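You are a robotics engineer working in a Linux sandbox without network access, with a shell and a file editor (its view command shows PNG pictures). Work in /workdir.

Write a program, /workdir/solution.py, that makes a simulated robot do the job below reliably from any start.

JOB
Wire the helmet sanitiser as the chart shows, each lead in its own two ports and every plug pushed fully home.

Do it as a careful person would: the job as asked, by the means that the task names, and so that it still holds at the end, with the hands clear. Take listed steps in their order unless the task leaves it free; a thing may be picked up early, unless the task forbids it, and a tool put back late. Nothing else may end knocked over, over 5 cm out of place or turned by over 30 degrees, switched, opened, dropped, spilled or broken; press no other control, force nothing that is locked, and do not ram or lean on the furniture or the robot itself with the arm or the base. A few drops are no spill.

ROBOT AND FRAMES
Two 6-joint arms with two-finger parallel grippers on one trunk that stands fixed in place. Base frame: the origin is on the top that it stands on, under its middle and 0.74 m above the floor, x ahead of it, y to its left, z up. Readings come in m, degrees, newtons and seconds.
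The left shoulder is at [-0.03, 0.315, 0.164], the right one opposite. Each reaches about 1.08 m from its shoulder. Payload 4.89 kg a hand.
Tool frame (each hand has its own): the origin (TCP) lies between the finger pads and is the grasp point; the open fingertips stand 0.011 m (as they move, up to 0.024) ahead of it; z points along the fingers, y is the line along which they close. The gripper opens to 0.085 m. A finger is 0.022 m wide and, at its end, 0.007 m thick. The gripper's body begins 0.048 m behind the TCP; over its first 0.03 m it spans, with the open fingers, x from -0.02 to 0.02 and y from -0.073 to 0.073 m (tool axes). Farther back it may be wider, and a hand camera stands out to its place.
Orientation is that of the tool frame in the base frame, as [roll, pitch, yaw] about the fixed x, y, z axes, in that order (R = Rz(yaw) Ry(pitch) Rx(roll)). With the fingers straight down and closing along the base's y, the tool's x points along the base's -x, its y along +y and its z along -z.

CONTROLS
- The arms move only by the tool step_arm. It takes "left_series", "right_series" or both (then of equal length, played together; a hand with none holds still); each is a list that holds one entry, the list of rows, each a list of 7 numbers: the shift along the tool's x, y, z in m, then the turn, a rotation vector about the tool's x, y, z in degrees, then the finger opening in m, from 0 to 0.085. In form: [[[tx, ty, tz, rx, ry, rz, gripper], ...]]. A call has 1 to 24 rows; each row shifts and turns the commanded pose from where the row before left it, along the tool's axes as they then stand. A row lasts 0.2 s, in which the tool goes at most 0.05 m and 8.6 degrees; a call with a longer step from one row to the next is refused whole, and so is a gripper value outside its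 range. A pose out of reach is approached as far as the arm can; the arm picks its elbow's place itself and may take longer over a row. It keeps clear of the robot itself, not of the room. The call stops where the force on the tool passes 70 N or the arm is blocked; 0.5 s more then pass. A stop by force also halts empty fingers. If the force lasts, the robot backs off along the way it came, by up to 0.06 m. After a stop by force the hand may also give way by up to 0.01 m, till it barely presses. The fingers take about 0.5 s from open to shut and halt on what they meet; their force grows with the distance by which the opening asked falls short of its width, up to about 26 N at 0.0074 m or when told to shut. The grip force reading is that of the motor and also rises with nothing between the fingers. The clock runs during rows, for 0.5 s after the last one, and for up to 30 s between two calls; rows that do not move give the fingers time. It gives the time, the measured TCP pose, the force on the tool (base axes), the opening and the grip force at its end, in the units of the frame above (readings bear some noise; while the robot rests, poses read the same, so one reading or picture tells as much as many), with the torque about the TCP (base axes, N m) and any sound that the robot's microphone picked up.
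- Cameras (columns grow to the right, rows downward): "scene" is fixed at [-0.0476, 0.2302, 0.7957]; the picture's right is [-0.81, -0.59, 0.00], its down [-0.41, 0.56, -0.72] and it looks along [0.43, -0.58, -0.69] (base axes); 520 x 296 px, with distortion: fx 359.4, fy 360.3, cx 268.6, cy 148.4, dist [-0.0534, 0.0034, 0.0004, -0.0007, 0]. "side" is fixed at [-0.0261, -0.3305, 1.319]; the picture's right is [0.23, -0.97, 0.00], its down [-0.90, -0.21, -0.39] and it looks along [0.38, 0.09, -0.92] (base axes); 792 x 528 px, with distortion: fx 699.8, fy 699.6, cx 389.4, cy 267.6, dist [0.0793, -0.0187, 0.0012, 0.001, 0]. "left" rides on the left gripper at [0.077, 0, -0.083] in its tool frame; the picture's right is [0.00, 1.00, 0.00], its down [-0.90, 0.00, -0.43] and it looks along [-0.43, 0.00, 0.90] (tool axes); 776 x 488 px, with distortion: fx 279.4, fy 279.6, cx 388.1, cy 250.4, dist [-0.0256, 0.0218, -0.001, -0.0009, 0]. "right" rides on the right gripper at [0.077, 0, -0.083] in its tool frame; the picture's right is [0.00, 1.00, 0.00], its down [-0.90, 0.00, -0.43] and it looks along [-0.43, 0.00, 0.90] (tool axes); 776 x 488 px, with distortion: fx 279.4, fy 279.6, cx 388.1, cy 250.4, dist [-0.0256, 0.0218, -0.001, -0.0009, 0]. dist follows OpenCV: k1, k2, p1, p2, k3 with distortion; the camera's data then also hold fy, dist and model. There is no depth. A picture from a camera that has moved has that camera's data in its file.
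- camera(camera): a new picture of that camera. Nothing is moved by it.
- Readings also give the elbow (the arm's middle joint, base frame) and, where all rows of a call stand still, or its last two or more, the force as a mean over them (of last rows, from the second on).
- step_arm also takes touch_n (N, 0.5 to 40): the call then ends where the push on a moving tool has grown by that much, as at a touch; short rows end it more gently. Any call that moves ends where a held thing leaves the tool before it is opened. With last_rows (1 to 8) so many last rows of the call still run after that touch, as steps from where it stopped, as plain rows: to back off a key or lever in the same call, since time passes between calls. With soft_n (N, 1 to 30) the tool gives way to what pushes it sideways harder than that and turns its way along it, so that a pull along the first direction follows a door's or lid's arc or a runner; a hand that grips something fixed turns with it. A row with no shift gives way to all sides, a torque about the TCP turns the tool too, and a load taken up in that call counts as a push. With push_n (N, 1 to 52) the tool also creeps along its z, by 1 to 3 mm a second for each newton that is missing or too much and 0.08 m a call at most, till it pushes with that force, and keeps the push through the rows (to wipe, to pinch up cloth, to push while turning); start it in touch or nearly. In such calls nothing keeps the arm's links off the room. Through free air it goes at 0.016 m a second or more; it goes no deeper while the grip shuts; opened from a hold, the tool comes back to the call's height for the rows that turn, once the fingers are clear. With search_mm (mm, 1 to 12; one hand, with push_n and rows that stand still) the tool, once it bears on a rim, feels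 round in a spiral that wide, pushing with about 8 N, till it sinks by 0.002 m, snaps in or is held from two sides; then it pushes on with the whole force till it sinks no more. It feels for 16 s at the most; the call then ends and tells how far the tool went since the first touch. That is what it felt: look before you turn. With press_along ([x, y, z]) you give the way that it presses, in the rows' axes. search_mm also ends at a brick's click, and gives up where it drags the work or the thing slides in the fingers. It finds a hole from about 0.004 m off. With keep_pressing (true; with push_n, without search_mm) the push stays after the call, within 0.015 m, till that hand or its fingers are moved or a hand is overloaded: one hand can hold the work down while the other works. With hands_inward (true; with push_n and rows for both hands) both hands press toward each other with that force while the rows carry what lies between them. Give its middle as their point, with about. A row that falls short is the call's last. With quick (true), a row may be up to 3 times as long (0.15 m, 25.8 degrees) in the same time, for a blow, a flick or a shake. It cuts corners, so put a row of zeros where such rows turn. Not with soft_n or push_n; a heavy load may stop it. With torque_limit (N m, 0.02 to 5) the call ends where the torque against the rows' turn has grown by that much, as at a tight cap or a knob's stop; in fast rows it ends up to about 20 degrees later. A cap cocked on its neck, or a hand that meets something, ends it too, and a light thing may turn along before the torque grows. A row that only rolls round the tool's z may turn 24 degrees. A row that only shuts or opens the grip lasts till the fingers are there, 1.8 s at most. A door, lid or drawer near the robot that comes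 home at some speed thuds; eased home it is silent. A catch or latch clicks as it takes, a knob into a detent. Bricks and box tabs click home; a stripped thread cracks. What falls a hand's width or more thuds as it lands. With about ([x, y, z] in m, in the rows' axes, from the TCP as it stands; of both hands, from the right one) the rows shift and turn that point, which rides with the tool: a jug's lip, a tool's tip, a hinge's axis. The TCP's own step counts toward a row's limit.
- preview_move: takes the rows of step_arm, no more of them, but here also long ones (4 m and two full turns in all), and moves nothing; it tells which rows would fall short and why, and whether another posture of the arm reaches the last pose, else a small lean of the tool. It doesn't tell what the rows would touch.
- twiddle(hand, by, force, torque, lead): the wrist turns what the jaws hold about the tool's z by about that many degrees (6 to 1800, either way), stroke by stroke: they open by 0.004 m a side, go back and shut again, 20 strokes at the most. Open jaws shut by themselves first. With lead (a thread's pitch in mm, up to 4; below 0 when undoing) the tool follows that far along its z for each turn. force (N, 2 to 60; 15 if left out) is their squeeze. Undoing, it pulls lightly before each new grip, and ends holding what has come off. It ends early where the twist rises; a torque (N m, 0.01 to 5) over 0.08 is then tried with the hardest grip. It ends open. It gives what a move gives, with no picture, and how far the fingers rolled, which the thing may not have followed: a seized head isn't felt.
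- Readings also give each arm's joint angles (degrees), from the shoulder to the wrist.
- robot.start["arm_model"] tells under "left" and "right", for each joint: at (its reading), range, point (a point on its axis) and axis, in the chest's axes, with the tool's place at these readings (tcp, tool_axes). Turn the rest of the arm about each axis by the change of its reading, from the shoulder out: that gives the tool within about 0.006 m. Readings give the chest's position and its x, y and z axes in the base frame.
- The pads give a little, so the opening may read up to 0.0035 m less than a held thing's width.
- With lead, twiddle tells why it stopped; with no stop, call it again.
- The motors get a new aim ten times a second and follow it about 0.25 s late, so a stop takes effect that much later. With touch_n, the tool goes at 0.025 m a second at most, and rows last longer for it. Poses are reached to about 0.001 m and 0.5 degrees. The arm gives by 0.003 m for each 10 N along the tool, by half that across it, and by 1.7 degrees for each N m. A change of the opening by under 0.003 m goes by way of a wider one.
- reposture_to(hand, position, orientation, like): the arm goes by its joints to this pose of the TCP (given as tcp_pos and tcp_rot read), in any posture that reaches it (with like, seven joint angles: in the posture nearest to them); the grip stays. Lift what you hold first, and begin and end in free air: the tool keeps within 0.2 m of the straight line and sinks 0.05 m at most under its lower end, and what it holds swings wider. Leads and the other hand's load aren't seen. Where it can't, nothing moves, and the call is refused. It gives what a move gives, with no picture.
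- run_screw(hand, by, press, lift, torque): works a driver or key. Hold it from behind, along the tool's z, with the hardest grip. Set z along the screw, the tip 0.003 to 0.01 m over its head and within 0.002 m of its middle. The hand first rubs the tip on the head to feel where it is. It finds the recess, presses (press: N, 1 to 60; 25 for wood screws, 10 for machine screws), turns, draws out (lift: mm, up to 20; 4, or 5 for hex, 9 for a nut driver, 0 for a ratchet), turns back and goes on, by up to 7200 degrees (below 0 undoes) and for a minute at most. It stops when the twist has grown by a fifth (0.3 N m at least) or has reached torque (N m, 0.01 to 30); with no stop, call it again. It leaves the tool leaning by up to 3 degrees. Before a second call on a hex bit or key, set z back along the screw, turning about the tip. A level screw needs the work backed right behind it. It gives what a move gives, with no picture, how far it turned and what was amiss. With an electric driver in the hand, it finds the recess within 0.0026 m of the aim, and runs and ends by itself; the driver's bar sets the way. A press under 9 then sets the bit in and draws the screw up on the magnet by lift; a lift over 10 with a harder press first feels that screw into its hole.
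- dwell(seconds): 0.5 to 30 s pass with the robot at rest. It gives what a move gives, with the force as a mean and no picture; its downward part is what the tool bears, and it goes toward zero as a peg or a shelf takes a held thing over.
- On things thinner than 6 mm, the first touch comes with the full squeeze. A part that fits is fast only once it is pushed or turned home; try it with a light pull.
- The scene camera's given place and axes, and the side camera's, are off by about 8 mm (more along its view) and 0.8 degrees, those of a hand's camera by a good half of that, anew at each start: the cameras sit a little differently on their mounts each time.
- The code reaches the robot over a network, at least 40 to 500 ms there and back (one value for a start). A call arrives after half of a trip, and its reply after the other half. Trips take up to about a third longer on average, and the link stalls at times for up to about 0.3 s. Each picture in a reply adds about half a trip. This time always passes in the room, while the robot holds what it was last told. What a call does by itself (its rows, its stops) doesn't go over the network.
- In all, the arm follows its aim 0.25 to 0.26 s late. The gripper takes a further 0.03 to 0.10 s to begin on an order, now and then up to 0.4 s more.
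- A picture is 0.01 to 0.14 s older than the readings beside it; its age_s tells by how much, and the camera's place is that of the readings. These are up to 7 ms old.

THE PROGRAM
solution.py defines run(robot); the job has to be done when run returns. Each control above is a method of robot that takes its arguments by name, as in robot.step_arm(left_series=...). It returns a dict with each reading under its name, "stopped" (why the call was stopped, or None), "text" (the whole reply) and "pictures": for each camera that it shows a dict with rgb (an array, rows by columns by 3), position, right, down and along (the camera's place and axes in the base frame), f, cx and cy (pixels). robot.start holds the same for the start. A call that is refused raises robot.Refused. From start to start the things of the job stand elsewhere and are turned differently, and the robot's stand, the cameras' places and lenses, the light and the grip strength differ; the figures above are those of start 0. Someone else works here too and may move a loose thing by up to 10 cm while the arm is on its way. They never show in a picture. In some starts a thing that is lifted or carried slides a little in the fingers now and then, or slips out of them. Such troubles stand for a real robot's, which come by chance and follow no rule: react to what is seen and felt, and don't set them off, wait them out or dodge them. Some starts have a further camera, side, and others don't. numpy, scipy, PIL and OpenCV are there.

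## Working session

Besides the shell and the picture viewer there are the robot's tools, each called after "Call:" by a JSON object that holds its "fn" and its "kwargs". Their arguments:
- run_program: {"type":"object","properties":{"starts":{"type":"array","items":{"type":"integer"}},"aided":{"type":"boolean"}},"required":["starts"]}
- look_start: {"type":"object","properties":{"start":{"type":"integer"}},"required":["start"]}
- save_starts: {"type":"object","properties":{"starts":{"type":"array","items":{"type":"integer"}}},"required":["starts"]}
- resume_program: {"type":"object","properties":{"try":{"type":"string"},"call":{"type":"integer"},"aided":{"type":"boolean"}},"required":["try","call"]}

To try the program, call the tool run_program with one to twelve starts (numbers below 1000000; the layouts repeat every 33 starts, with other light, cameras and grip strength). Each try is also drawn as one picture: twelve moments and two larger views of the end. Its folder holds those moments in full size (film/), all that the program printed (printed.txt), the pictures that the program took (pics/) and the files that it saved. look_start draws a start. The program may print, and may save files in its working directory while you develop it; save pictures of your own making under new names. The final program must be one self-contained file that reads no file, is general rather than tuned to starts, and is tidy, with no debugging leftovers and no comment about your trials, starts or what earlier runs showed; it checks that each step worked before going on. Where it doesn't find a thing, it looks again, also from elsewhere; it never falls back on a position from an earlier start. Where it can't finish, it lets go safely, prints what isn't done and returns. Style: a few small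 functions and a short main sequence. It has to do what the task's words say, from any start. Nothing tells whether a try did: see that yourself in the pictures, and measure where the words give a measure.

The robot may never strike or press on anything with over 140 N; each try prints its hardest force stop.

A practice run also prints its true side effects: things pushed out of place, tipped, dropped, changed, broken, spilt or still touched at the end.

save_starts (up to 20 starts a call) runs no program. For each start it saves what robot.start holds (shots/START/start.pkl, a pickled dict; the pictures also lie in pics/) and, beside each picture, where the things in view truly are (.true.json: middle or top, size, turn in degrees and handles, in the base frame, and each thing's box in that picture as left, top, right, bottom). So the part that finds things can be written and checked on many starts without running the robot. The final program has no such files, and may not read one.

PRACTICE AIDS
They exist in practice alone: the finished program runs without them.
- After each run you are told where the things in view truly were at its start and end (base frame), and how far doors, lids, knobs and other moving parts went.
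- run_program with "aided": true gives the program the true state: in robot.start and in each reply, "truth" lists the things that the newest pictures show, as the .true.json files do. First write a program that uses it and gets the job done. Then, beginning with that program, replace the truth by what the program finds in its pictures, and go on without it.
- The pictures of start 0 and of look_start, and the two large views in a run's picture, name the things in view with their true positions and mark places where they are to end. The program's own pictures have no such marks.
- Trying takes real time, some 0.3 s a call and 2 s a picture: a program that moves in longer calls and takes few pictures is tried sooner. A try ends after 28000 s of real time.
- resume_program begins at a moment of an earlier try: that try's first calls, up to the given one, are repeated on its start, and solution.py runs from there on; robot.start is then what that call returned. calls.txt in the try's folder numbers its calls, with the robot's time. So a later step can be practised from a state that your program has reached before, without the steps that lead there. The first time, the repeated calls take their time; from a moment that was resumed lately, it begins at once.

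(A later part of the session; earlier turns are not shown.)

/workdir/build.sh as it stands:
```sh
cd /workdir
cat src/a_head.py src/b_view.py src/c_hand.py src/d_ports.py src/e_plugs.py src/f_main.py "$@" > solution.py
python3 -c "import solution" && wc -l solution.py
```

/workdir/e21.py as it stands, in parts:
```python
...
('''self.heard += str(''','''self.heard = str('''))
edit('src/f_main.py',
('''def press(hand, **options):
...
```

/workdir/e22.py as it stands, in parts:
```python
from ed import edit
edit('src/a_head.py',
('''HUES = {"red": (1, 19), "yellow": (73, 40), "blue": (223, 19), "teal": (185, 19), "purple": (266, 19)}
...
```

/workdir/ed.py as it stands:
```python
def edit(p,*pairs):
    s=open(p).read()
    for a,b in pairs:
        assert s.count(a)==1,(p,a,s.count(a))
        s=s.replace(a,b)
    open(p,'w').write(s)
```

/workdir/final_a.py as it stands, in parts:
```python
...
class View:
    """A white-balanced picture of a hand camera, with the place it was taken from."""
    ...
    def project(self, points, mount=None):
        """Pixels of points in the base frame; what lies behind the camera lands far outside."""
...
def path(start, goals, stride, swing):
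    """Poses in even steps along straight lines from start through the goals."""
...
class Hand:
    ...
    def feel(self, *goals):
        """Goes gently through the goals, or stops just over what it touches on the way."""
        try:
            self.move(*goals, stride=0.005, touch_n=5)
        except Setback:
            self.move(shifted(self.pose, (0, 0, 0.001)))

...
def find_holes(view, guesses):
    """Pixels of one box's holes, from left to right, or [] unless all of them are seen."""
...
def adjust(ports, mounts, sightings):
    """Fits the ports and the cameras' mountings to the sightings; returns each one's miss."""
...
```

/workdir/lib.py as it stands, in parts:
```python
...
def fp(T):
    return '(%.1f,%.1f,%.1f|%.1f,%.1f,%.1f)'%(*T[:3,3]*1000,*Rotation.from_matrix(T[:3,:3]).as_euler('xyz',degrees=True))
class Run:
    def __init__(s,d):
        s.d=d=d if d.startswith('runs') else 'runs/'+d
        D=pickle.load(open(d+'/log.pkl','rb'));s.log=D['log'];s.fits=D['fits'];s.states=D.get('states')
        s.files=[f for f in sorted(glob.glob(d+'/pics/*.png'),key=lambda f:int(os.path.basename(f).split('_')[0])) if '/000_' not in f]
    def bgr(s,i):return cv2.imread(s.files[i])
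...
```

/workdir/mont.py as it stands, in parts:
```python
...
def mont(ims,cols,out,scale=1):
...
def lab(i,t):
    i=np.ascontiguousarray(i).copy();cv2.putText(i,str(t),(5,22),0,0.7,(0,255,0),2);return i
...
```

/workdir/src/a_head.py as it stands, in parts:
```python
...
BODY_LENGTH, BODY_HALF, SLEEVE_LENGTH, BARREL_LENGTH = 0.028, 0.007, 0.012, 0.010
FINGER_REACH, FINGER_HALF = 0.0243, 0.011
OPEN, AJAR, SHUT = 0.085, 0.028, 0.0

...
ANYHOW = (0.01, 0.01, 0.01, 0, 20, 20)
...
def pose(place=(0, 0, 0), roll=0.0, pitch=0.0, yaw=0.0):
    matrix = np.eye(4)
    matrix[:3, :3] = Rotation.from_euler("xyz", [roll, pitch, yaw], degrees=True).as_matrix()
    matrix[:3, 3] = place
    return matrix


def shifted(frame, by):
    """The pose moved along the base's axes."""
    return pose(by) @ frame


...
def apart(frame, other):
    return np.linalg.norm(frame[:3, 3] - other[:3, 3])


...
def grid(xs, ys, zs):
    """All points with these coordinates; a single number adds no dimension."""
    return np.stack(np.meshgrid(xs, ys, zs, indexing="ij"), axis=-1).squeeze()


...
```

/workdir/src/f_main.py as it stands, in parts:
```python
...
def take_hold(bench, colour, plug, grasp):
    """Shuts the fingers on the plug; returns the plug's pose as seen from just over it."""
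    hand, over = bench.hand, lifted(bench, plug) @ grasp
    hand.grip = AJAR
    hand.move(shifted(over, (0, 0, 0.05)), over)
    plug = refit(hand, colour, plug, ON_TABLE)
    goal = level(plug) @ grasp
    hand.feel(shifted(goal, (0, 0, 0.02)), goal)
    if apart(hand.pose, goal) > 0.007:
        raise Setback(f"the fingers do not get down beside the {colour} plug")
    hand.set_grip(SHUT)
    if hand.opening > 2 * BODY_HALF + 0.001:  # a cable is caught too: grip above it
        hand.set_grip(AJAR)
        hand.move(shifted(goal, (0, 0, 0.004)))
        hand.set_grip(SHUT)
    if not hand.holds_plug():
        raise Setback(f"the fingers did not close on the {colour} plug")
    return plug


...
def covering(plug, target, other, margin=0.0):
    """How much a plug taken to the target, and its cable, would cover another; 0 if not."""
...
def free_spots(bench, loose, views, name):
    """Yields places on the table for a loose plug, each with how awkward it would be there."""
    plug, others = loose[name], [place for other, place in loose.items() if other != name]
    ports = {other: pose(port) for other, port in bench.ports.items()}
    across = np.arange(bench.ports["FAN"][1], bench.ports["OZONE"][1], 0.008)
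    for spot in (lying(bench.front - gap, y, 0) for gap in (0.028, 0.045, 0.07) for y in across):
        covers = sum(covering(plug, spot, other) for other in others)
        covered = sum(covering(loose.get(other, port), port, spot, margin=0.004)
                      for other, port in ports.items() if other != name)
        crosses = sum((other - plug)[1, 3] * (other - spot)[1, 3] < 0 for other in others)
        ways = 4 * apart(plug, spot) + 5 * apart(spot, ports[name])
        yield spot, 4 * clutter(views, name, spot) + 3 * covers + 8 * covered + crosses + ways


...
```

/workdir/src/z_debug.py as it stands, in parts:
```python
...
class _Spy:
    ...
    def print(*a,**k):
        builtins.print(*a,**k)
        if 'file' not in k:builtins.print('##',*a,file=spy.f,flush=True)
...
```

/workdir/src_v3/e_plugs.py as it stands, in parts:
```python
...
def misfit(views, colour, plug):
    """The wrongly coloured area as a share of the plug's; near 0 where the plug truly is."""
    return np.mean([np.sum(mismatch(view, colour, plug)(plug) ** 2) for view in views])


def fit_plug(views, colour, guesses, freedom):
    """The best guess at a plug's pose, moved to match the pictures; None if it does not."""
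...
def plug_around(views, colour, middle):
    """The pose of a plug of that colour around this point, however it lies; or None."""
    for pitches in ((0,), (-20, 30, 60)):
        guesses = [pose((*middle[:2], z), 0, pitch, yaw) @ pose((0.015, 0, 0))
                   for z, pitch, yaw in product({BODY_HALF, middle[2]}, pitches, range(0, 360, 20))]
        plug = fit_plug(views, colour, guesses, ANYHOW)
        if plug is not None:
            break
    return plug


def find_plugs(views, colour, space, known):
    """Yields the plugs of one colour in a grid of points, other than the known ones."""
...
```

View /workdir/runs/022_start836871/film.png

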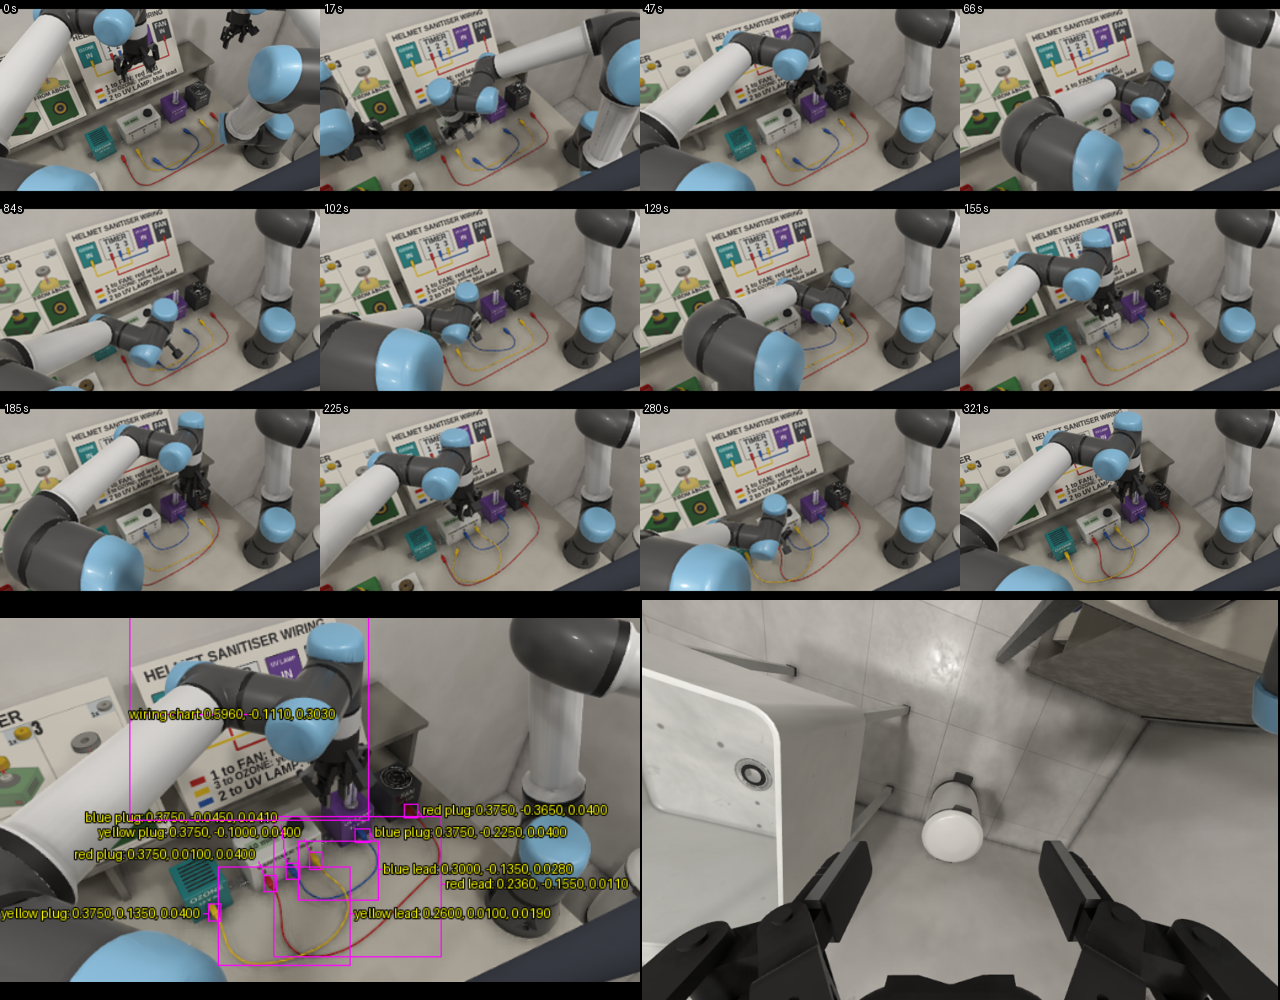

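Call:
{"fn": "run_program", "kwargs": {"starts": [233328,179661,943722,180353,313143,339500,215406,583418,947697,676930]}}

```text
start 233328: the program ran to its end; ended at 329 s after 228 calls; force stops 0; side effects: none; picture: runs/023_start233328/film.png
truly, at the start (base frame, m): red lead middle [0.19, -0.121, 0.003]; red plug middle [0.337, 0.096, 0.007], turned 85.0 degrees; red plug middle [0.292, -0.362, 0.007], turned 84.0 degrees; yellow lead middle [0.24, -0.018, 0.005]; yellow plug middle [0.343, 0.146, 0.007], turned 92.0 degrees; yellow plug middle [0.335, -0.183, 0.007], turned 90.0 degrees; blue lead middle [0.23, -0.076, 0.003]; blue plug middle [0.338, -0.018, 0.007], turned 64.0 degrees; blue plug middle [0.249, -0.197, 0.007], turned 62.0 degrees; wiring chart middle [0.591, -0.125, 0.303], turned -89.0 degrees; polisher leaflet middle [0.591, 0.35, 0.303], turned -90.0 degrees
truly, at the end (base frame, m): red lead middle [0.236, -0.156, 0.012]; red plug middle [0.375, 0.01, 0.04], turned 90.0 degrees; red plug middle [0.375, -0.365, 0.04], turned 90.0 degrees; yellow lead middle [0.257, 0.018, 0.019]; yellow plug middle [0.375, 0.135, 0.04], turned 89.0 degrees; yellow plug middle [0.375, -0.1, 0.04], turned 90.0 degrees; blue lead middle [0.3, -0.135, 0.028]; blue plug middle [0.375, -0.045, 0.04], turned 90.0 degrees; blue plug middle [0.375, -0.225, 0.04], turned 90.0 degrees; wiring chart middle [0.591, -0.125, 0.303], turned -89.0 degrees

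start 179661: the program ran to its end; ended at 332 s after 245 calls; force stops 0; side effects: none; picture: runs/023_start179661/film.png
truly, at the start (base frame, m): red lead middle [0.216, -0.178, 0.003]; red plug middle [0.375, 0.03, 0.007], turned 81.0 degrees; red plug middle [0.305, -0.424, 0.007], turned 81.0 degrees; yellow lead middle [0.253, -0.193, 0.003]; yellow plug middle [0.34, -0.021, 0.007], turned 94.0 degrees; yellow plug middle [0.358, -0.349, 0.007], turned 93.0 degrees; blue lead middle [0.249, -0.167, 0.004]; blue plug middle [0.31, -0.059, 0.007], turned 99.0 degrees; blue plug middle [0.331, -0.257, 0.007], turned 98.0 degrees; wiring chart middle [0.643, -0.146, 0.303], turned -90.0 degrees; worn pad middle [0.355, 0.202, 0.021], turned -90.0 degrees; polisher leaflet middle [0.641, 0.3, 0.303], turned -90.0 degrees; pad board middle [0.355, 0.202, 0.004], turned -90.0 degrees
truly, at the end (base frame, m): red lead middle [0.285, -0.21, 0.011]; red plug middle [0.425, -0.04, 0.04], turned 90.0 degrees; red plug middle [0.425, -0.415, 0.04], turned 90.0 degrees; yellow lead middle [0.325, -0.064, 0.02]; yellow plug middle [0.425, 0.085, 0.04], turned 90.0 degrees; yellow plug middle [0.425, -0.15, 0.04], turned 90.0 degrees; blue lead middle [0.349, -0.184, 0.03]; blue plug middle [0.425, -0.095, 0.04], turned 90.0 degrees; blue plug middle [0.425, -0.275, 0.04], turned 90.0 degrees; wiring chart middle [0.643, -0.146, 0.303], turned -90.0 degrees; worn pad middle [0.355, 0.202, 0.021], turned -90.0 degrees; pad board middle [0.355, 0.202, 0.004], turned -90.0 degrees

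start 943722: the program ran to its end; ended at 337 s after 228 calls; force stops 0; side effects: none; picture: runs/023_start943722/film.png
truly, at the start (base frame, m): red lead middle [0.149, -0.146, 0.003]; red plug middle [0.204, 0.11, 0.007], turned 106.0 degrees; red plug middle [0.334, -0.331, 0.007], turned 106.0 degrees; yellow lead middle [0.22, -0.12, 0.003]; yellow plug middle [0.29, 0.049, 0.007], turned 94.0 degrees; yellow plug middle [0.35, -0.272, 0.007], turned 91.0 degrees; blue lead middle [0.245, -0.135, 0.003]; blue plug middle [0.274, -0.019, 0.007], turned 109.0 degrees; blue plug middle [0.35, -0.198, 0.007], turned 113.0 degrees; wiring chart middle [0.594, -0.092, 0.303], turned -91.0 degrees; polisher leaflet middle [0.591, 0.35, 0.303], turned -90.0 degrees
truly, at the end (base frame, m): red lead middle [0.227, -0.17, 0.012]; red plug middle [0.375, 0.01, 0.04], turned 90.0 degrees; red plug middle [0.375, -0.365, 0.04], turned 90.0 degrees; yellow lead middle [0.258, 0.016, 0.017]; yellow plug middle [0.375, 0.135, 0.04], turned 90.0 degrees; yellow plug middle [0.375, -0.1, 0.04], turned 90.0 degrees; blue lead middle [0.3, -0.135, 0.026]; blue plug middle [0.375, -0.045, 0.04], turned 90.0 degrees; blue plug middle [0.375, -0.225, 0.039], turned 90.0 degrees; wiring chart middle [0.594, -0.092, 0.303], turned -91.0 degrees

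start 180353: the program ran to its end; ended at 309 s after 245 calls; force stops 0; side effects: none; picture: runs/023_start180353/film.png
truly, at the start (base frame, m): red lead middle [0.194, -0.09, 0.003]; red plug middle [0.32, 0.14, 0.007], turned 90.0 degrees; red plug middle [0.317, -0.32, 0.007], turned 90.0 degrees; yellow lead middle [0.22, -0.099, 0.003]; yellow plug middle [0.311, 0.07, 0.007], turned 92.0 degrees; yellow plug middle [0.325, -0.26, 0.007], turned 92.0 degrees; blue lead middle [0.241, -0.088, 0.003]; blue plug middle [0.339, -0.015, 0.007], turned 72.0 degrees; blue plug middle [0.278, -0.205, 0.007], turned 72.0 degrees; wiring chart middle [0.59, -0.116, 0.303], turned -91.0 degrees; polisher leaflet middle [0.591, 0.35, 0.303], turned -90.0 degrees; worn pad middle [0.305, 0.252, 0.021], turned -90.0 degrees; pad board middle [0.305, 0.252, 0.004], turned -90.0 degrees
truly, at the end (base frame, m): red lead middle [0.234, -0.164, 0.013]; red plug middle [0.375, 0.01, 0.04], turned 90.0 degrees; red plug middle [0.375, -0.365, 0.04], turned 90.0 degrees; yellow lead middle [0.257, 0.012, 0.018]; yellow plug middle [0.375, 0.135, 0.04], turned 90.0 degrees; yellow plug middle [0.375, -0.1, 0.04], turned 90.0 degrees; blue lead middle [0.3, -0.135, 0.028]; blue plug middle [0.375, -0.045, 0.04], turned 90.0 degrees; blue plug middle [0.375, -0.225, 0.04], turned 91.0 degrees; wiring chart middle [0.59, -0.116, 0.303], turned -91.0 degrees

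start 313143: the program ran to its end; ended at 277 s after 251 calls; force stops 0; side effects: none; picture: runs/023_start313143/film.png
truly, at the start (base frame, m): red lead middle [0.181, -0.117, 0.003]; red plug middle [0.329, 0.099, 0.007], turned 84.0 degrees; red plug middle [0.283, -0.359, 0.007], turned 84.0 degrees; yellow lead middle [0.209, -0.088, 0.003]; yellow plug middle [0.343, 0.05, 0.007], turned 76.0 degrees; yellow plug middle [0.266, -0.271, 0.007], turned 77.0 degrees; blue lead middle [0.259, -0.118, 0.003]; blue plug middle [0.35, -0.036, 0.007], turned 78.0 degrees; blue plug middle [0.307, -0.231, 0.007], turned 78.0 degrees; wiring chart middle [0.591, -0.12, 0.303], turned -90.0 degrees
truly, at the end (base frame, m): red lead middle [0.229, -0.17, 0.013]; red plug middle [0.375, 0.01, 0.04], turned 90.0 degrees; red plug middle [0.375, -0.365, 0.04], turned 91.0 degrees; yellow lead middle [0.258, 0.012, 0.017]; yellow plug middle [0.375, 0.135, 0.04], turned 90.0 degrees; yellow plug middle [0.375, -0.1, 0.04], turned 90.0 degrees; blue lead middle [0.299, -0.135, 0.028]; blue plug middle [0.375, -0.045, 0.04], turned 90.0 degrees; blue plug middle [0.375, -0.225, 0.04], turned 90.0 degrees; wiring chart middle [0.591, -0.12, 0.303], turned -90.0 degrees

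start 339500: the program ran to its end; ended at 284 s after 246 calls; force stops 0; side effects: none; picture: runs/023_start339500/film.png
truly, at the start (base frame, m): red lead middle [0.283, -0.154, 0.003]; red plug middle [0.414, 0.074, 0.007], turned 90.0 degrees; red plug middle [0.402, -0.386, 0.007], turned 88.0 degrees; yellow lead middle [0.289, -0.198, 0.003]; yellow plug middle [0.373, -0.027, 0.007], turned 98.0 degrees; yellow plug middle [0.408, -0.352, 0.007], turned 92.0 degrees; blue lead middle [0.315, -0.203, 0.003]; blue plug middle [0.373, -0.088, 0.007], turned 104.0 degrees; blue plug middle [0.394, -0.292, 0.007], turned 102.0 degrees; wiring chart middle [0.642, -0.149, 0.303], turned -91.0 degrees; polisher leaflet middle [0.641, 0.3, 0.303], turned -90.0 degrees; worn pad middle [0.355, 0.202, 0.021], turned -90.0 degrees
truly, at the end (base frame, m): red lead middle [0.3, -0.185, 0.013]; red plug middle [0.425, -0.04, 0.04], turned 90.0 degrees; red plug middle [0.425, -0.415, 0.04], turned 90.0 degrees; yellow lead middle [0.311, -0.055, 0.018]; yellow plug middle [0.425, 0.085, 0.04], turned 90.0 degrees; yellow plug middle [0.425, -0.15, 0.04], turned 90.0 degrees; blue lead middle [0.35, -0.184, 0.027]; blue plug middle [0.425, -0.095, 0.04], turned 90.0 degrees; blue plug middle [0.425, -0.275, 0.04], turned 90.0 degrees; wiring chart middle [0.642, -0.149, 0.303], turned -91.0 degrees; worn pad middle [0.355, 0.202, 0.021], turned -90.0 degrees; pad board middle [0.355, 0.202, 0.004], turned -90.0 degrees

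start 215406: the program ran to its end; ended at 304 s after 262 calls; force stops 0; side effects: none; picture: runs/023_start215406/film.png
truly, at the start (base frame, m): red lead middle [0.232, -0.306, 0.003]; red plug middle [0.345, -0.07, 0.007], turned 93.0 degrees; red plug middle [0.369, -0.529, 0.007], turned 93.0 degrees; yellow lead middle [0.284, -0.296, 0.003]; yellow plug middle [0.371, -0.125, 0.007], turned 95.0 degrees; yellow plug middle [0.397, -0.454, 0.007], turned 90.0 degrees; blue lead middle [0.322, -0.321, 0.003]; blue plug middle [0.372, -0.204, 0.007], turned 106.0 degrees; blue plug middle [0.407, -0.404, 0.007], turned 105.0 degrees; polisher leaflet middle [0.641, 0.2, 0.303], turned -90.0 degrees; wiring chart middle [0.648, -0.277, 0.303], turned -91.0 degrees; worn pad middle [0.355, 0.102, 0.021], turned -90.0 degrees; spindle thumb nut middle [0.38, 0.25, 0.109], turned -90.0 degrees; clamp flange middle [0.38, 0.25, 0.097], turned -90.0 degrees; pad board middle [0.355, 0.102, 0.004], turned -90.0 degrees; new pad middle [0.38, 0.25, 0.081], turned -90.0 degrees
truly, at the end (base frame, m): red lead middle [0.28, -0.313, 0.012]; red plug middle [0.425, -0.14, 0.04], turned 89.0 degrees; red plug middle [0.425, -0.515, 0.04], turned 90.0 degrees; yellow lead middle [0.311, -0.14, 0.019]; yellow plug middle [0.425, -0.015, 0.04], turned 90.0 degrees; yellow plug middle [0.425, -0.25, 0.04], turned 90.0 degrees; blue lead middle [0.35, -0.284, 0.028]; blue plug middle [0.425, -0.195, 0.04], turned 90.0 degrees; blue plug middle [0.425, -0.375, 0.04], turned 90.0 degrees; spindle thumb nut middle [0.38, 0.25, 0.109], turned -90.0 degrees; clamp flange middle [0.38, 0.25, 0.097], turned -90.0 degrees; new pad middle [0.38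, 0.25, 0.081], turned -90.0 degrees; spindle polisher middle [0.38, 0.25, 0.058], turned -90.0 degrees; polisher leaflet middle [0.641, 0.2, 0.303], turned -90.0 degrees; worn pad middle [0.355, 0.102, 0.021], turned -90.0 degrees; wiring chart middle [0.648, -0.277, 0.303], turned -91.0 degrees
Looking again: the fingers do not get down beside the yellow plug

start 583418: the program ran to its end; ended at 279 s after 246 calls; force stops 0; side effects: none; picture: runs/023_start583418/film.png
truly, at the start (base frame, m): red lead middle [0.173, -0.115, 0.003]; red plug middle [0.316, 0.104, 0.007], turned 85.0 degrees; red plug middle [0.279, -0.354, 0.007], turned 85.0 degrees; yellow lead middle [0.243, -0.144, 0.004]; yellow plug middle [0.331, 0.025, 0.007], turned 93.0 degrees; yellow plug middle [0.351, -0.304, 0.007], turned 92.0 degrees; blue lead middle [0.239, -0.113, 0.004]; blue plug middle [0.326, -0.028, 0.007], turned 79.0 degrees; blue plug middle [0.292, -0.222, 0.007], turned 81.0 degrees; wiring chart middle [0.595, -0.134, 0.303], turned -91.0 degrees; polisher leaflet middle [0.591, 0.35, 0.303], turned -90.0 degrees
truly, at the end (base frame, m): red lead middle [0.235, -0.164, 0.012]; red plug middle [0.375, 0.01, 0.04], turned 90.0 degrees; red plug middle [0.375, -0.365, 0.04], turned 91.0 degrees; yellow lead middle [0.296, -0.033, 0.027]; yellow plug middle [0.375, 0.135, 0.04], turned 90.0 degrees; yellow plug middle [0.375, -0.1, 0.04], turned 90.0 degrees; blue lead middle [0.301, -0.129, 0.027]; blue plug middle [0.375, -0.045, 0.04], turned 90.0 degrees; blue plug middle [0.375, -0.225, 0.041], turned 91.0 degrees; wiring chart middle [0.595, -0.134, 0.303], turned -91.0 degrees

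start 947697: the program ran to its end; ended at 404 s after 266 calls; force stops 0; side effects: none; picture: runs/023_start947697/film.png
truly, at the start (base frame, m): red lead middle [0.248, -0.25, 0.003]; red plug middle [0.357, -0.012, 0.007], turned 94.0 degrees; red plug middle [0.388, -0.471, 0.007], turned 94.0 degrees; yellow lead middle [0.263, -0.231, 0.003]; yellow plug middle [0.376, -0.076, 0.007], turned 85.0 degrees; yellow plug middle [0.344, -0.405, 0.007], turned 85.0 degrees; blue lead middle [0.322, -0.275, 0.003]; blue plug middle [0.384, -0.17, 0.007], turned 95.0 degrees; blue plug middle [0.401, -0.369, 0.007], turned 95.0 degrees; wiring chart middle [0.652, -0.215, 0.303], turned -90.0 degrees; polisher leaflet middle [0.641, 0.25, 0.303], turned -90.0 degrees; worn pad middle [0.355, 0.152, 0.021], turned -90.0 degrees; pad board middle [0.355, 0.152, 0.004], turned -90.0 degrees; spindle thumb nut middle [0.38, 0.3, 0.109], turned -90.0 degrees; clamp flange middle [0.38, 0.3, 0.097], turned -90.0 degrees; new pad middle [0.38, 0.3, 0.081], turned -90.0 degrees
truly, at the end (base frame, m): red lead middle [0.281, -0.262, 0.012]; red plug middle [0.425, -0.09, 0.04], turned 90.0 degrees; red plug middle [0.425, -0.465, 0.04], turned 90.0 degrees; yellow lead middle [0.311, -0.089, 0.019]; yellow plug middle [0.425, 0.035, 0.04], turned 90.0 degrees; yellow plug middle [0.425, -0.2, 0.04], turned 90.0 degrees; blue lead middle [0.35, -0.235, 0.027]; blue plug middle [0.425, -0.145, 0.04], turned 90.0 degrees; blue plug middle [0.425, -0.325, 0.04], turned 90.0 degrees; spindle thumb nut middle [0.38, 0.3, 0.109], turned -90.0 degrees; clamp flange middle [0.38, 0.3, 0.097], turned -90.0 degrees; new pad middle [0.38, 0.3,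 0.081], turned -90.0 degrees; spindle polisher middle [0.38, 0.3, 0.058], turned -90.0 degrees; polisher leaflet middle [0.641, 0.25, 0.303], turned -90.0 degrees; worn pad middle [0.355, 0.152, 0.021], turned -90.0 degrees; pad board middle [0.355, 0.152, 0.004], turned -90.0 degrees
Looking again: the fingers do not get down beside the yellow plug

start 676930: the program ran to its end; ended at 365 s after 276 calls; force stops 0; side effects: none; picture: runs/023_start676930/film.png
truly, at the start (base frame, m): red lead middle [0.144, -0.103, 0.003]; red plug middle [0.275, 0.124, 0.007], turned 88.0 degrees; red plug middle [0.263, -0.336, 0.007], turned 88.0 degrees; yellow lead middle [0.234, -0.113, 0.005]; yellow plug middle [0.313, 0.076, 0.007], turned 96.0 degrees; yellow plug middle [0.345, -0.252, 0.007], turned 96.0 degrees; blue lead middle [0.196, -0.045, 0.004]; blue plug middle [0.245, 0.068, 0.007], turned 102.0 degrees; blue plug middle [0.286, -0.128, 0.007], turned 102.0 degrees; wiring chart middle [0.59, -0.125, 0.303], turned -89.0 degrees; polisher leaflet middle [0.591, 0.35, 0.303], turned -90.0 degrees; worn pad middle [0.305, 0.252, 0.021], turned -90.0 degrees; pad board middle [0.305, 0.252, 0.004], turned -90.0 degrees
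truly, at the end (base frame, m): red lead middle [0.233, -0.164, 0.013]; red plug middle [0.375, 0.01, 0.04], turned 90.0 degrees; red plug middle [0.375, -0.365, 0.04], turned 91.0 degrees; yellow lead middle [0.258, -0.005, 0.02]; yellow plug middle [0.375, 0.135, 0.04], turned 90.0 degrees; yellow plug middle [0.375, -0.1, 0.04], turned 90.0 degrees; blue lead middle [0.3, -0.135, 0.028]; blue plug middle [0.375, -0.045, 0.04], turned 90.0 degrees; blue plug middle [0.375, -0.225, 0.04], turned 90.0 degrees; wiring chart middle [0.59, -0.125, 0.303], turned -89.0 degrees
Looking again: the blue plug is not where it was
```

```bash
cd /workdir && grep -B6 "^## Looking" runs/016_start136/trace.txt | cut -c1-200; for s in 215406 947697 676930; do awk '{printf "%s", substr($4,1,1)}' runs/023_start$s/calls.txt; echo; done; ls runs/023_start676930/pics | head -12 | tr '\n' ' '; cat mont.py
```

```text
176   # ACT connect OZONE left (386.7,-12.0,7.0|0.0,0.0,-23.4) (439.3,85.3,40.0|0.0,0.0,0.0)
177 move<take_hold<carry l 7  219.8 [369.5  -4.3  82.1] [-179.9, 8.0, 156.6] f [0.9, -0.5, 0.9] o 0.0281 0.1  
178 refit<take_hold<carry PIC 47 r(378,25,7;-1,0) r(425,-415,40;0,0) y(374,-6,7;-24,0) y(425,-150,40;0,0) b(425,-95,40;0,0) b(425,-275,40;1,-1)
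178   # fit_plug refit1 yellow (387.7,-12.0,7.0|0.0,0.0,-23.9) d(1.0,0.4,0.0|0.0,0.0,-0.5) err 0.026
179 move<feel<take_hold l 14 {'touch_n': 5} 223.2 [369.7  -2.9  38.1] [-179.9, 8.0, 156.1] f [-0.6, -0.5, -0.6] o 0.0281 0.2 stopped in row 12 (left hand): the force on the tool changed by as much as 
180 move<feel<take_hold l 2  224.3 [369.8  -2.8  39.2] [-179.9, 8.0, 156.1] f [-0.4, 0.1, 0.2] o 0.0281 0.1  
## Looking again: the fingers do not get down beside the yellow plug
sspscpscpscpscpscpscpscpscpscssspscpscpscpscpscpscpscpscpscpscpscsscssscssssspscpscpscpscsscssscssssspscpscpscssspscsscssscssssssspscpscpscpscsscsssssspscpscpscsscssscssssspscpscpscpscsssspscpscpscssscssscssssspscpscpscpscsscssscssssspscpscpscpscpscpscpscpscpscs
sspscpscpscpscpscpscpscpscpscssspscpscpscpscpscpscpscpscpscpscpscsscssscssssspscpscpscpscsscssscsssssspscpscpscssspscsscssscsssssspscpscpscpscsscsssssspscpscpscsscssscsssssspscpscpscpscsssspscpscpscssscssscssssssspscpscpscpscsscssscsssssspscpscpscpscpscpscpscpscpscs
sspscpscpscpscpscpscpscpscpscssspscpscpscpscpscpscpscpscpscpscpsscsspscpscpscsscssscssssspscpscpscpscsscssscsssssspscpscpscpscsscsssssspscpscpscsscssssspscpscpscsscssscsssssspscpscpscpscsscssscssssspscpscpscpscsscssscsssssspscpscpscpscsscssscsssssspscpscpscpscpscpscpscpscpscs
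000_left.json 000_left.png 000_right.json 000_right.png 000_scene.json 000_scene.png 000_side.json 000_side.png 006_right.json 006_right.png 010_right.json 010_right.png import cv2,numpy as np,sys
def mont(ims,cols,out,scale=1):
    h=max(i.shape[0] for i in ims);w=max(i.shape[1] for i in ims)
    rows=(len(ims)+cols-1)//cols
    M=np.zeros((rows*h,cols*w,3),np.uint8)
    for k,i in enumerate(ims):
        if i.ndim==2:i=np.dstack([i]*3)
        M[k//cols*h:k//cols*h+i.shape[0],k%cols*w:k%cols*w+i.shape[1]]=i
    if scale!=1:M=cv2.resize(M,None,fx=scale,fy=scale,interpolation=cv2.INTER_AREA if scale<1 else cv2.INTER_CUBIC)
    cv2.imwrite(out,M)
def lab(i,t):
    i=np.ascontiguousarray(i).copy();cv2.putText(i,str(t),(5,22),0,0.7,(0,255,0),2);return i
if __name__=='__main__':
    mont([lab(cv2.imread(f),f[-22:]) for f in sys.argv[4:]],int(sys.argv[2]),sys.argv[1],float(sys.argv[3]))
```

```bash
cd /workdir && python3 - <<'EOF'
from lib import *
ims=[]
for s,pat in ((215406,'pscpscssssp'),(947697,'pscpscssssp'),(676930,'pscsscssp')):
    d=f'runs/023_start{s}';q=''.join(l.split()[3][0] for l in open(d+'/calls.txt') if len(l.split())>3)
    files=[f for f in sorted(glob.glob(d+'/pics/*.png'),key=lambda f:int(os.path.basename(f).split('_')[0])) if '/000_' not in f]
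    e=q.index(pat)+len(pat);i=q[:e].count('c')-1;print(s,e,i,len(files),q.count('c'))
    for j in ([i] if s!=676930 else [i-1,i]):
        ims.append(lab(cv2.imread(files[j])[120:440,228:548],f'{s} {j}'))
mont(ims,4,'v/a.png',1.0)
EOF
```

```text
215406 189 47 68 68
947697 190 47 68 68Traceback (most recent call last):
  File "<stdin>", line 6, in <module>
ValueError: substring not found
```

View /workdir/v/a.png

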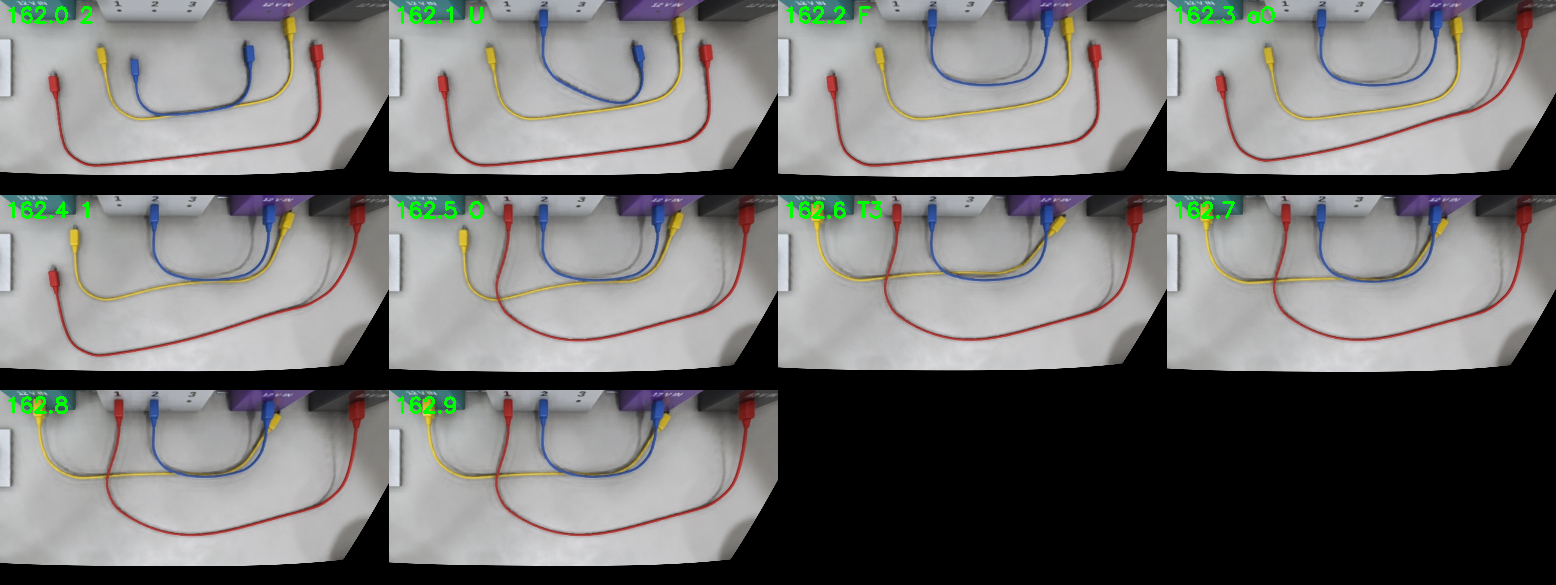

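```bash
cd /workdir && python3 - <<'EOF'
from lib import *
ims=[]
for s,pat in ((215406,'pscpscssssp'),(947697,'pscpscssssp'),(676930,'pscpscssp')):
    d=f'runs/023_start{s}';q=''.join(l.split()[3][0] for l in open(d+'/calls.txt') if len(l.split())>3)
    files=[f for f in sorted(glob.glob(d+'/pics/*.png'),key=lambda f:int(os.path.basename(f).split('_')[0])) if '/000_' not in f]
    e=q.index(pat)+len(pat);i=q[:e].count('c')-1;print(s,e,i)
    for j in ([i] if s!=676930 else [i-1,i]):
        ims.append(lab(cv2.imread(files[j])[120:440,228:548],f'{s} {j}'))
mont(ims,4,'v/b.png',1.0)
EOF
```

```text
215406 189 47
947697 190 47Traceback (most recent call last):
  File "<stdin>", line 6, in <module>
ValueError: substring not found
```

```bash
cd /workdir && sed -n '58,80p' runs/023_start676930/calls.txt | awk '{printf "%s:%s ", $1, substr($4,1,4)}'; python3 - <<'EOF'
from lib import *
ims=[]
for s,js in ((215406,[47]),(947697,[47]),(676930,[19,20])):
    d=f'runs/023_start{s}'
    files=[f for f in sorted(glob.glob(d+'/pics/*.png'),key=lambda f:int(os.path.basename(f).split('_')[0])) if '/000_' not in f]
    for j in js:ims.append(lab(cv2.imread(files[j])[100:400,238:538],f'{s} {j}'))
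mont(ims,4,'v/b.png',1.0)
EOF
```

```text
58:step 59:came 60:prev 61:step 62:came 63:prev 64:step 65:step 66:came 67:step 68:step 69:prev 70:step 71:came 72:prev 73:step 74:came 75:prev 76:step 77:came 78:step 79:step 80:came 
```

View /workdir/v/b.png

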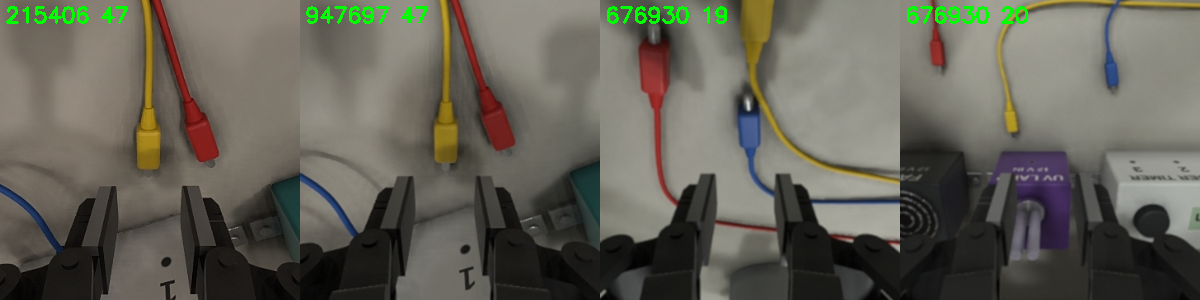

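```bash
cd /workdir && cp -r src src_v4 && cat > e23.py <<'EOF'
from ed import edit
edit('src/e_plugs.py',
('''        if plug is not None:
            break
    return plug
''','''        if plug is not None:
            turned = fit_plug(views, colour, [plug @ pose((-BODY_LENGTH, 0, 0), yaw=180)], ANYHOW)
            fits = [fit for fit in (plug, turned) if fit is not None]
            return min(fits, key=lambda fit: misfit(views, colour, fit))
    return None
'''))
edit('src/f_main.py',
('''    hand.feel(shifted(goal, (0, 0, 0.02)), goal)
    if apart(hand.pose, goal) > 0.007:
        raise''','''    for opening in (AJAR, NARROW):
        hand.grip = opening
        hand.feel(shifted(goal, (0, 0, 0.02)), goal)
        if apart(hand.pose, goal) < 0.007:
            break
    else:
        raise'''),
('''covers = sum(covering(plug, spot, other) for other in others)''','''covers = sum(covering(plug, spot, other, margin=0.006) for other in others)'''))
edit('src/a_head.py',('OPEN, AJAR, SHUT = 0.085, 0.028, 0.0','OPEN, AJAR, NARROW, SHUT = 0.085, 0.028, 0.020, 0.0'))
EOF
cat > t22.py <<'EOF'
from lib import *
d='runs/023_start676930'
files=[f for f in sorted(glob.glob(d+'/pics/*.png'),key=lambda f:int(os.path.basename(f).split('_')[0])) if '/000_' not in f]
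M=dict(left=np.zeros(6),right=np.zeros(6))
def view(i):
    j=json.load(open(files[i][:-3]+'json'));g=np.eye(4);g[:3,:3]=Rotation.from_matrix(np.column_stack([j['right'],j['down'],j['along']])).as_matrix();g[:3,3]=j['position']
    j.setdefault('f',j.get('fx'))
    return View(dict(j,rgb=cv2.imread(files[i])[...,::-1]),g,M['left' if 'left' in files[i] else 'right'])
P={n:np.array([0.39,0.135+y,0.04]) for n,y in (('OZONE',0),('1',-.125),('2',-.18),('3',-.235),('UV LAMP',-.36),('FAN',-.5))};S=[]
for i in range(17):
    v=view(i)
    for names in (['1','2','3'],['OZONE'],['UV LAMP'],['FAN']):
        if abs(v.project(P[names[len(names)//2]])[0]-388)<60:S+=[(n,v,h) for n,h in zip(names,find_holes(v,[P[n] for n in names]))]
print(adjust(P,list(M.values()),S).max())
space=grid(np.arange(0.06,0.44,0.002),np.arange(P['FAN'][1]-0.16,P['OZONE'][1]+0.18,0.002),np.arange(BODY_HALF,0.06,0.011))
vs=[view(17),view(18)]
for sh in (0,0.0005,0.001,0.0015):
    print([(fp(p),round(misfit(vs,'blue',p),3)) for p in find_plugs(vs,'blue',space+(0,sh,0),[]) if p[1,3]>0])
EOF
python3 t22.py; python3 e23.py; echo new; python3 t22.py; cat t14.py
```

```text
0.6727845669005451
[('(260.9,72.1,4.4|0.0,1.6,12.5)', np.float64(0.023))]
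[('(260.9,72.2,4.2|0.0,1.9,12.7)', np.float64(0.023))]
[('(231.5,65.8,9.1|0.0,-14.1,-170.1)', np.float64(0.154))]
[('(260.9,72.2,4.2|-0.0,2.0,12.8)', np.float64(0.023))]
new
0.6727845669005451
[('(260.9,72.1,4.4|0.0,1.6,12.5)', np.float64(0.023))]
[('(260.9,72.2,4.2|0.0,1.9,12.7)', np.float64(0.023))]
[('(260.9,72.3,4.0|0.8,2.4,13.1)', np.float64(0.022))]
[('(260.9,72.2,4.2|-0.0,2.0,12.8)', np.float64(0.023))]
from lib import *
import lib
# replay take_stock on saved stereo pairs and compare with the truth
class B:pass
for d in sorted(glob.glob(f'runs/{sys.argv[1]}')):
    if not os.path.exists(d+'/log.pkl'):continue
    R=Run(d);E=[];bad=[];t0=time.time();n=0
    for k,s in enumerate(R.states[:9]):
        V=[R.view(s['i']),R.view(s['i']+1)];lib.stereo_views=lambda b:[V];n+=1
        b=B();b.ports=s['ports'];b.front=min(p[0] for p in b.ports.values());b.home=set()
        got=[];se=search
        def spy(b):
            r=se(b);got.append(len(r[0]));return r
        lib.search=spy
        loose,_=take_stock(b)
        T=[t for t in R.log[s['i']+1]['truth'] if t['centre'][2]<.035]
        if got[0]!=6 or len(T)!=len(loose):bad.append((k,got[0],len(loose),len(T)))
        for name,p in loose.items():
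            if T:E.append(min((behind(p,.015)-t['centre'] for t in T),key=np.linalg.norm))
    print(d[5:],'bad',bad,'maxerr',np.abs(E).max(0)*1000,'%.1fs'%((time.time()-t0)/n),flush=True)
```

```bash
cd /workdir && cat > src/y_exp.py <<'EOF'

_cv=covering
def covering(a,b,c,margin=0.0):return _cv(a,b,c,0 if margin>0.005 else margin)
EOF
sh build.sh src/y_exp.py src/z_debug.py && python3 t14.py '021*'
```

```text
982 solution.py
021_start139 bad [] maxerr [1.2 1.6 0. ] 2.0s
021_start155 bad [] maxerr [1.  1.5 0. ] 2.0s
021_start195 bad [] maxerr [1.4 1.3 0. ] 2.1s
```

Call:
{"fn": "run_program", "kwargs": {"starts": [215406,947697], "aided": true}}

```text
start 215406: the program ran to its end; ended at 299 s after 252 calls; force stops 0; side effects: none; picture: runs/024_start215406/film.png
truly, at the start (base frame, m): red lead middle [0.232, -0.306, 0.003]; red plug middle [0.345, -0.07, 0.007], turned 93.0 degrees; red plug middle [0.369, -0.529, 0.007], turned 93.0 degrees; yellow lead middle [0.284, -0.296, 0.003]; yellow plug middle [0.371, -0.125, 0.007], turned 95.0 degrees; yellow plug middle [0.397, -0.454, 0.007], turned 90.0 degrees; blue lead middle [0.322, -0.321, 0.003]; blue plug middle [0.372, -0.204, 0.007], turned 106.0 degrees; blue plug middle [0.407, -0.404, 0.007], turned 105.0 degrees; polisher leaflet middle [0.641, 0.2, 0.303], turned -90.0 degrees; wiring chart middle [0.648, -0.277, 0.303], turned -91.0 degrees; worn pad middle [0.355, 0.102, 0.021], turned -90.0 degrees; spindle thumb nut middle [0.38, 0.25, 0.109], turned -90.0 degrees; clamp flange middle [0.38, 0.25, 0.097], turned -90.0 degrees; pad board middle [0.355, 0.102, 0.004], turned -90.0 degrees; new pad middle [0.38, 0.25, 0.081], turned -90.0 degrees
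truly, at the end (base frame, m): red lead middle [0.28, -0.313, 0.012]; red plug middle [0.425, -0.14, 0.04], turned 90.0 degrees; red plug middle [0.425, -0.515, 0.04], turned 90.0 degrees; yellow lead middle [0.311, -0.139, 0.019]; yellow plug middle [0.425, -0.015, 0.04], turned 89.0 degrees; yellow plug middle [0.425, -0.25, 0.04], turned 90.0 degrees; blue lead middle [0.35, -0.284, 0.028]; blue plug middle [0.425, -0.195, 0.04], turned 90.0 degrees; blue plug middle [0.425, -0.375, 0.04], turned 90.0 degrees; spindle thumb nut middle [0.38, 0.25, 0.109], turned -90.0 degrees; clamp flange middle [0.38, 0.25, 0.097], turned -90.0 degrees; new pad middle [0.38, 0.25, 0.081], turned -90.0 degrees; spindle polisher middle [0.38, 0.25, 0.058], turned -90.0 degrees; polisher leaflet middle [0.641, 0.2, 0.303], turned -90.0 degrees; worn pad middle [0.355, 0.102, 0.021], turned -90.0 degrees; wiring chart middle [0.648, -0.277, 0.303], turned -91.0 degrees

start 947697: the program ran to its end; ended at 392 s after 253 calls; force stops 0; side effects: none; picture: runs/024_start947697/film.png
truly, at the start (base frame, m): red lead middle [0.248, -0.25, 0.003]; red plug middle [0.357, -0.012, 0.007], turned 94.0 degrees; red plug middle [0.388, -0.471, 0.007], turned 94.0 degrees; yellow lead middle [0.263, -0.231, 0.003]; yellow plug middle [0.376, -0.076, 0.007], turned 85.0 degrees; yellow plug middle [0.344, -0.405, 0.007], turned 85.0 degrees; blue lead middle [0.322, -0.275, 0.003]; blue plug middle [0.384, -0.17, 0.007], turned 95.0 degrees; blue plug middle [0.401, -0.369, 0.007], turned 95.0 degrees; wiring chart middle [0.652, -0.215, 0.303], turned -90.0 degrees; polisher leaflet middle [0.641, 0.25, 0.303], turned -90.0 degrees; worn pad middle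 [0.355, 0.152, 0.021], turned -90.0 degrees; pad board middle [0.355, 0.152, 0.004], turned -90.0 degrees; spindle thumb nut middle [0.38, 0.3, 0.109], turned -90.0 degrees; clamp flange middle [0.38, 0.3, 0.097], turned -90.0 degrees; new pad middle [0.38, 0.3, 0.081], turned -90.0 degrees
truly, at the end (base frame, m): red lead middle [0.28, -0.263, 0.012]; red plug middle [0.425, -0.09, 0.04], turned 89.0 degrees; red plug middle [0.425, -0.465, 0.04], turned 90.0 degrees; yellow lead middle [0.31, -0.088, 0.019]; yellow plug middle [0.425, 0.035, 0.04], turned 89.0 degrees; yellow plug middle [0.425, -0.2, 0.04], turned 90.0 degrees; blue lead middle [0.35, -0.235, 0.028]; blue plug middle [0.425, -0.145, 0.04], turned 90.0 degrees; blue plug middle [0.425, -0.325, 0.04], turned 90.0 degrees; spindle thumb nut middle [0.38, 0.3, 0.109], turned -90.0 degrees; clamp flange middle [0.38, 0.3, 0.097], turned -90.0 degrees; new pad middle [0.38, 0.3, 0.081], turned -90.0 degrees; spindle polisher middle [0.38, 0.3, 0.058], turned -90.0 degrees; polisher leaflet middle [0.641, 0.25, 0.303], turned -90.0 degrees; worn pad middle [0.355, 0.152, 0.021], turned -90.0 degrees; pad board middle [0.355, 0.152, 0.004], turned -90.0 degrees
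```

```bash
cd /workdir && for s in 215406 947697; do grep -A4 -E "feel<take_hold.*stopped" runs/024_start$s/trace.txt | cut -c1-150; done; sh build.sh && cp solution.py final_b.py && awk 'length>100' solution.py | wc -l
```

```text
185 move<feel<take_hold r 13 {'touch_n': 5} 227.3 [ 366.6 -117.8   38.7] [179.8, 8.4, 155.0] f [0.6, 0.1, 0.3] o 0.028 0.3 stopped in row 11 (right ha
186 move<feel<take_hold r 2  228.2 [ 366.7 -117.8   39.9] [179.8, 8.4, 155.0] f [1.6, 0.5, 0.1] o 0.028 0.1  
187 move<feel<take_hold r 8 {'touch_n': 5} 230.3 [ 364.3 -118.5   32.7] [179.7, 7.9, 155.1] f [-0.2, -0.4, 0.7] o 0.0198 0.1 stopped in row 7 (right h
188 move<feel<take_hold r 2  231.3 [ 364.2 -118.4   33.6] [179.8, 7.9, 155.0] f [-1.1, 0.3, 0.0] o 0.0198 0.0  
189 set_grip<take_hold<carry r 2  232.5 [ 364.2 -118.4   33.6] [179.8, 7.9, 155.0] f [-0.1, 0.0, -0.7] o 0.0139 20.8  
190 refit<carry<connect PIC 48 r(378,-91,7;-3,0) r(425,-515,40;0,-1) y(372,-122,7;-24,0) y(425,-250,40;0,-1) b(425,-195,40;0,-1) b(425,-375,40;0,-1)
190   # fit_plug refit1 yellow (384.8,-127.5,7.0|0.0,0.0,-23.8) d(-0.1,0.1,0.0|0.0,0.0,1.0) err 0.037
186 move<feel<take_hold r 14 {'touch_n': 5} 296.6 [369.6 -69.   38.2] [-180.0, 8.2, 154.2] f [-0.7, 0.4, -0.3] o 0.0277 0.1 stopped in row 12 (right h
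187 move<feel<take_hold r 2  297.9 [370.2 -69.1  39.4] [-180.0, 8.2, 154.2] f [0.3, -0.7, 0.3] o 0.0277 0.2  
188 move<feel<take_hold r 8 {'touch_n': 5} 300.3 [370.3 -70.5  26.6] [-180.0, 8.2, 154.2] f [0.1, 0.5, -0.5] o 0.0196 0.1  
189 set_grip<take_hold<carry r 2  301.9 [370.4 -70.3  25.8] [-180.0, 8.2, 154.2] f [1.0, 0.3, 1.3] o 0.0143 43.7  
190 refit<carry<connect PIC 48 r(380,-40,7;-3,0) r(425,-465,40;0,-1) y(377,-73,7;-26,0) y(425,-200,40;0,0) b(425,-145,40;0,-1) b(425,-325,40;0,0)
897 solution.py
0
```

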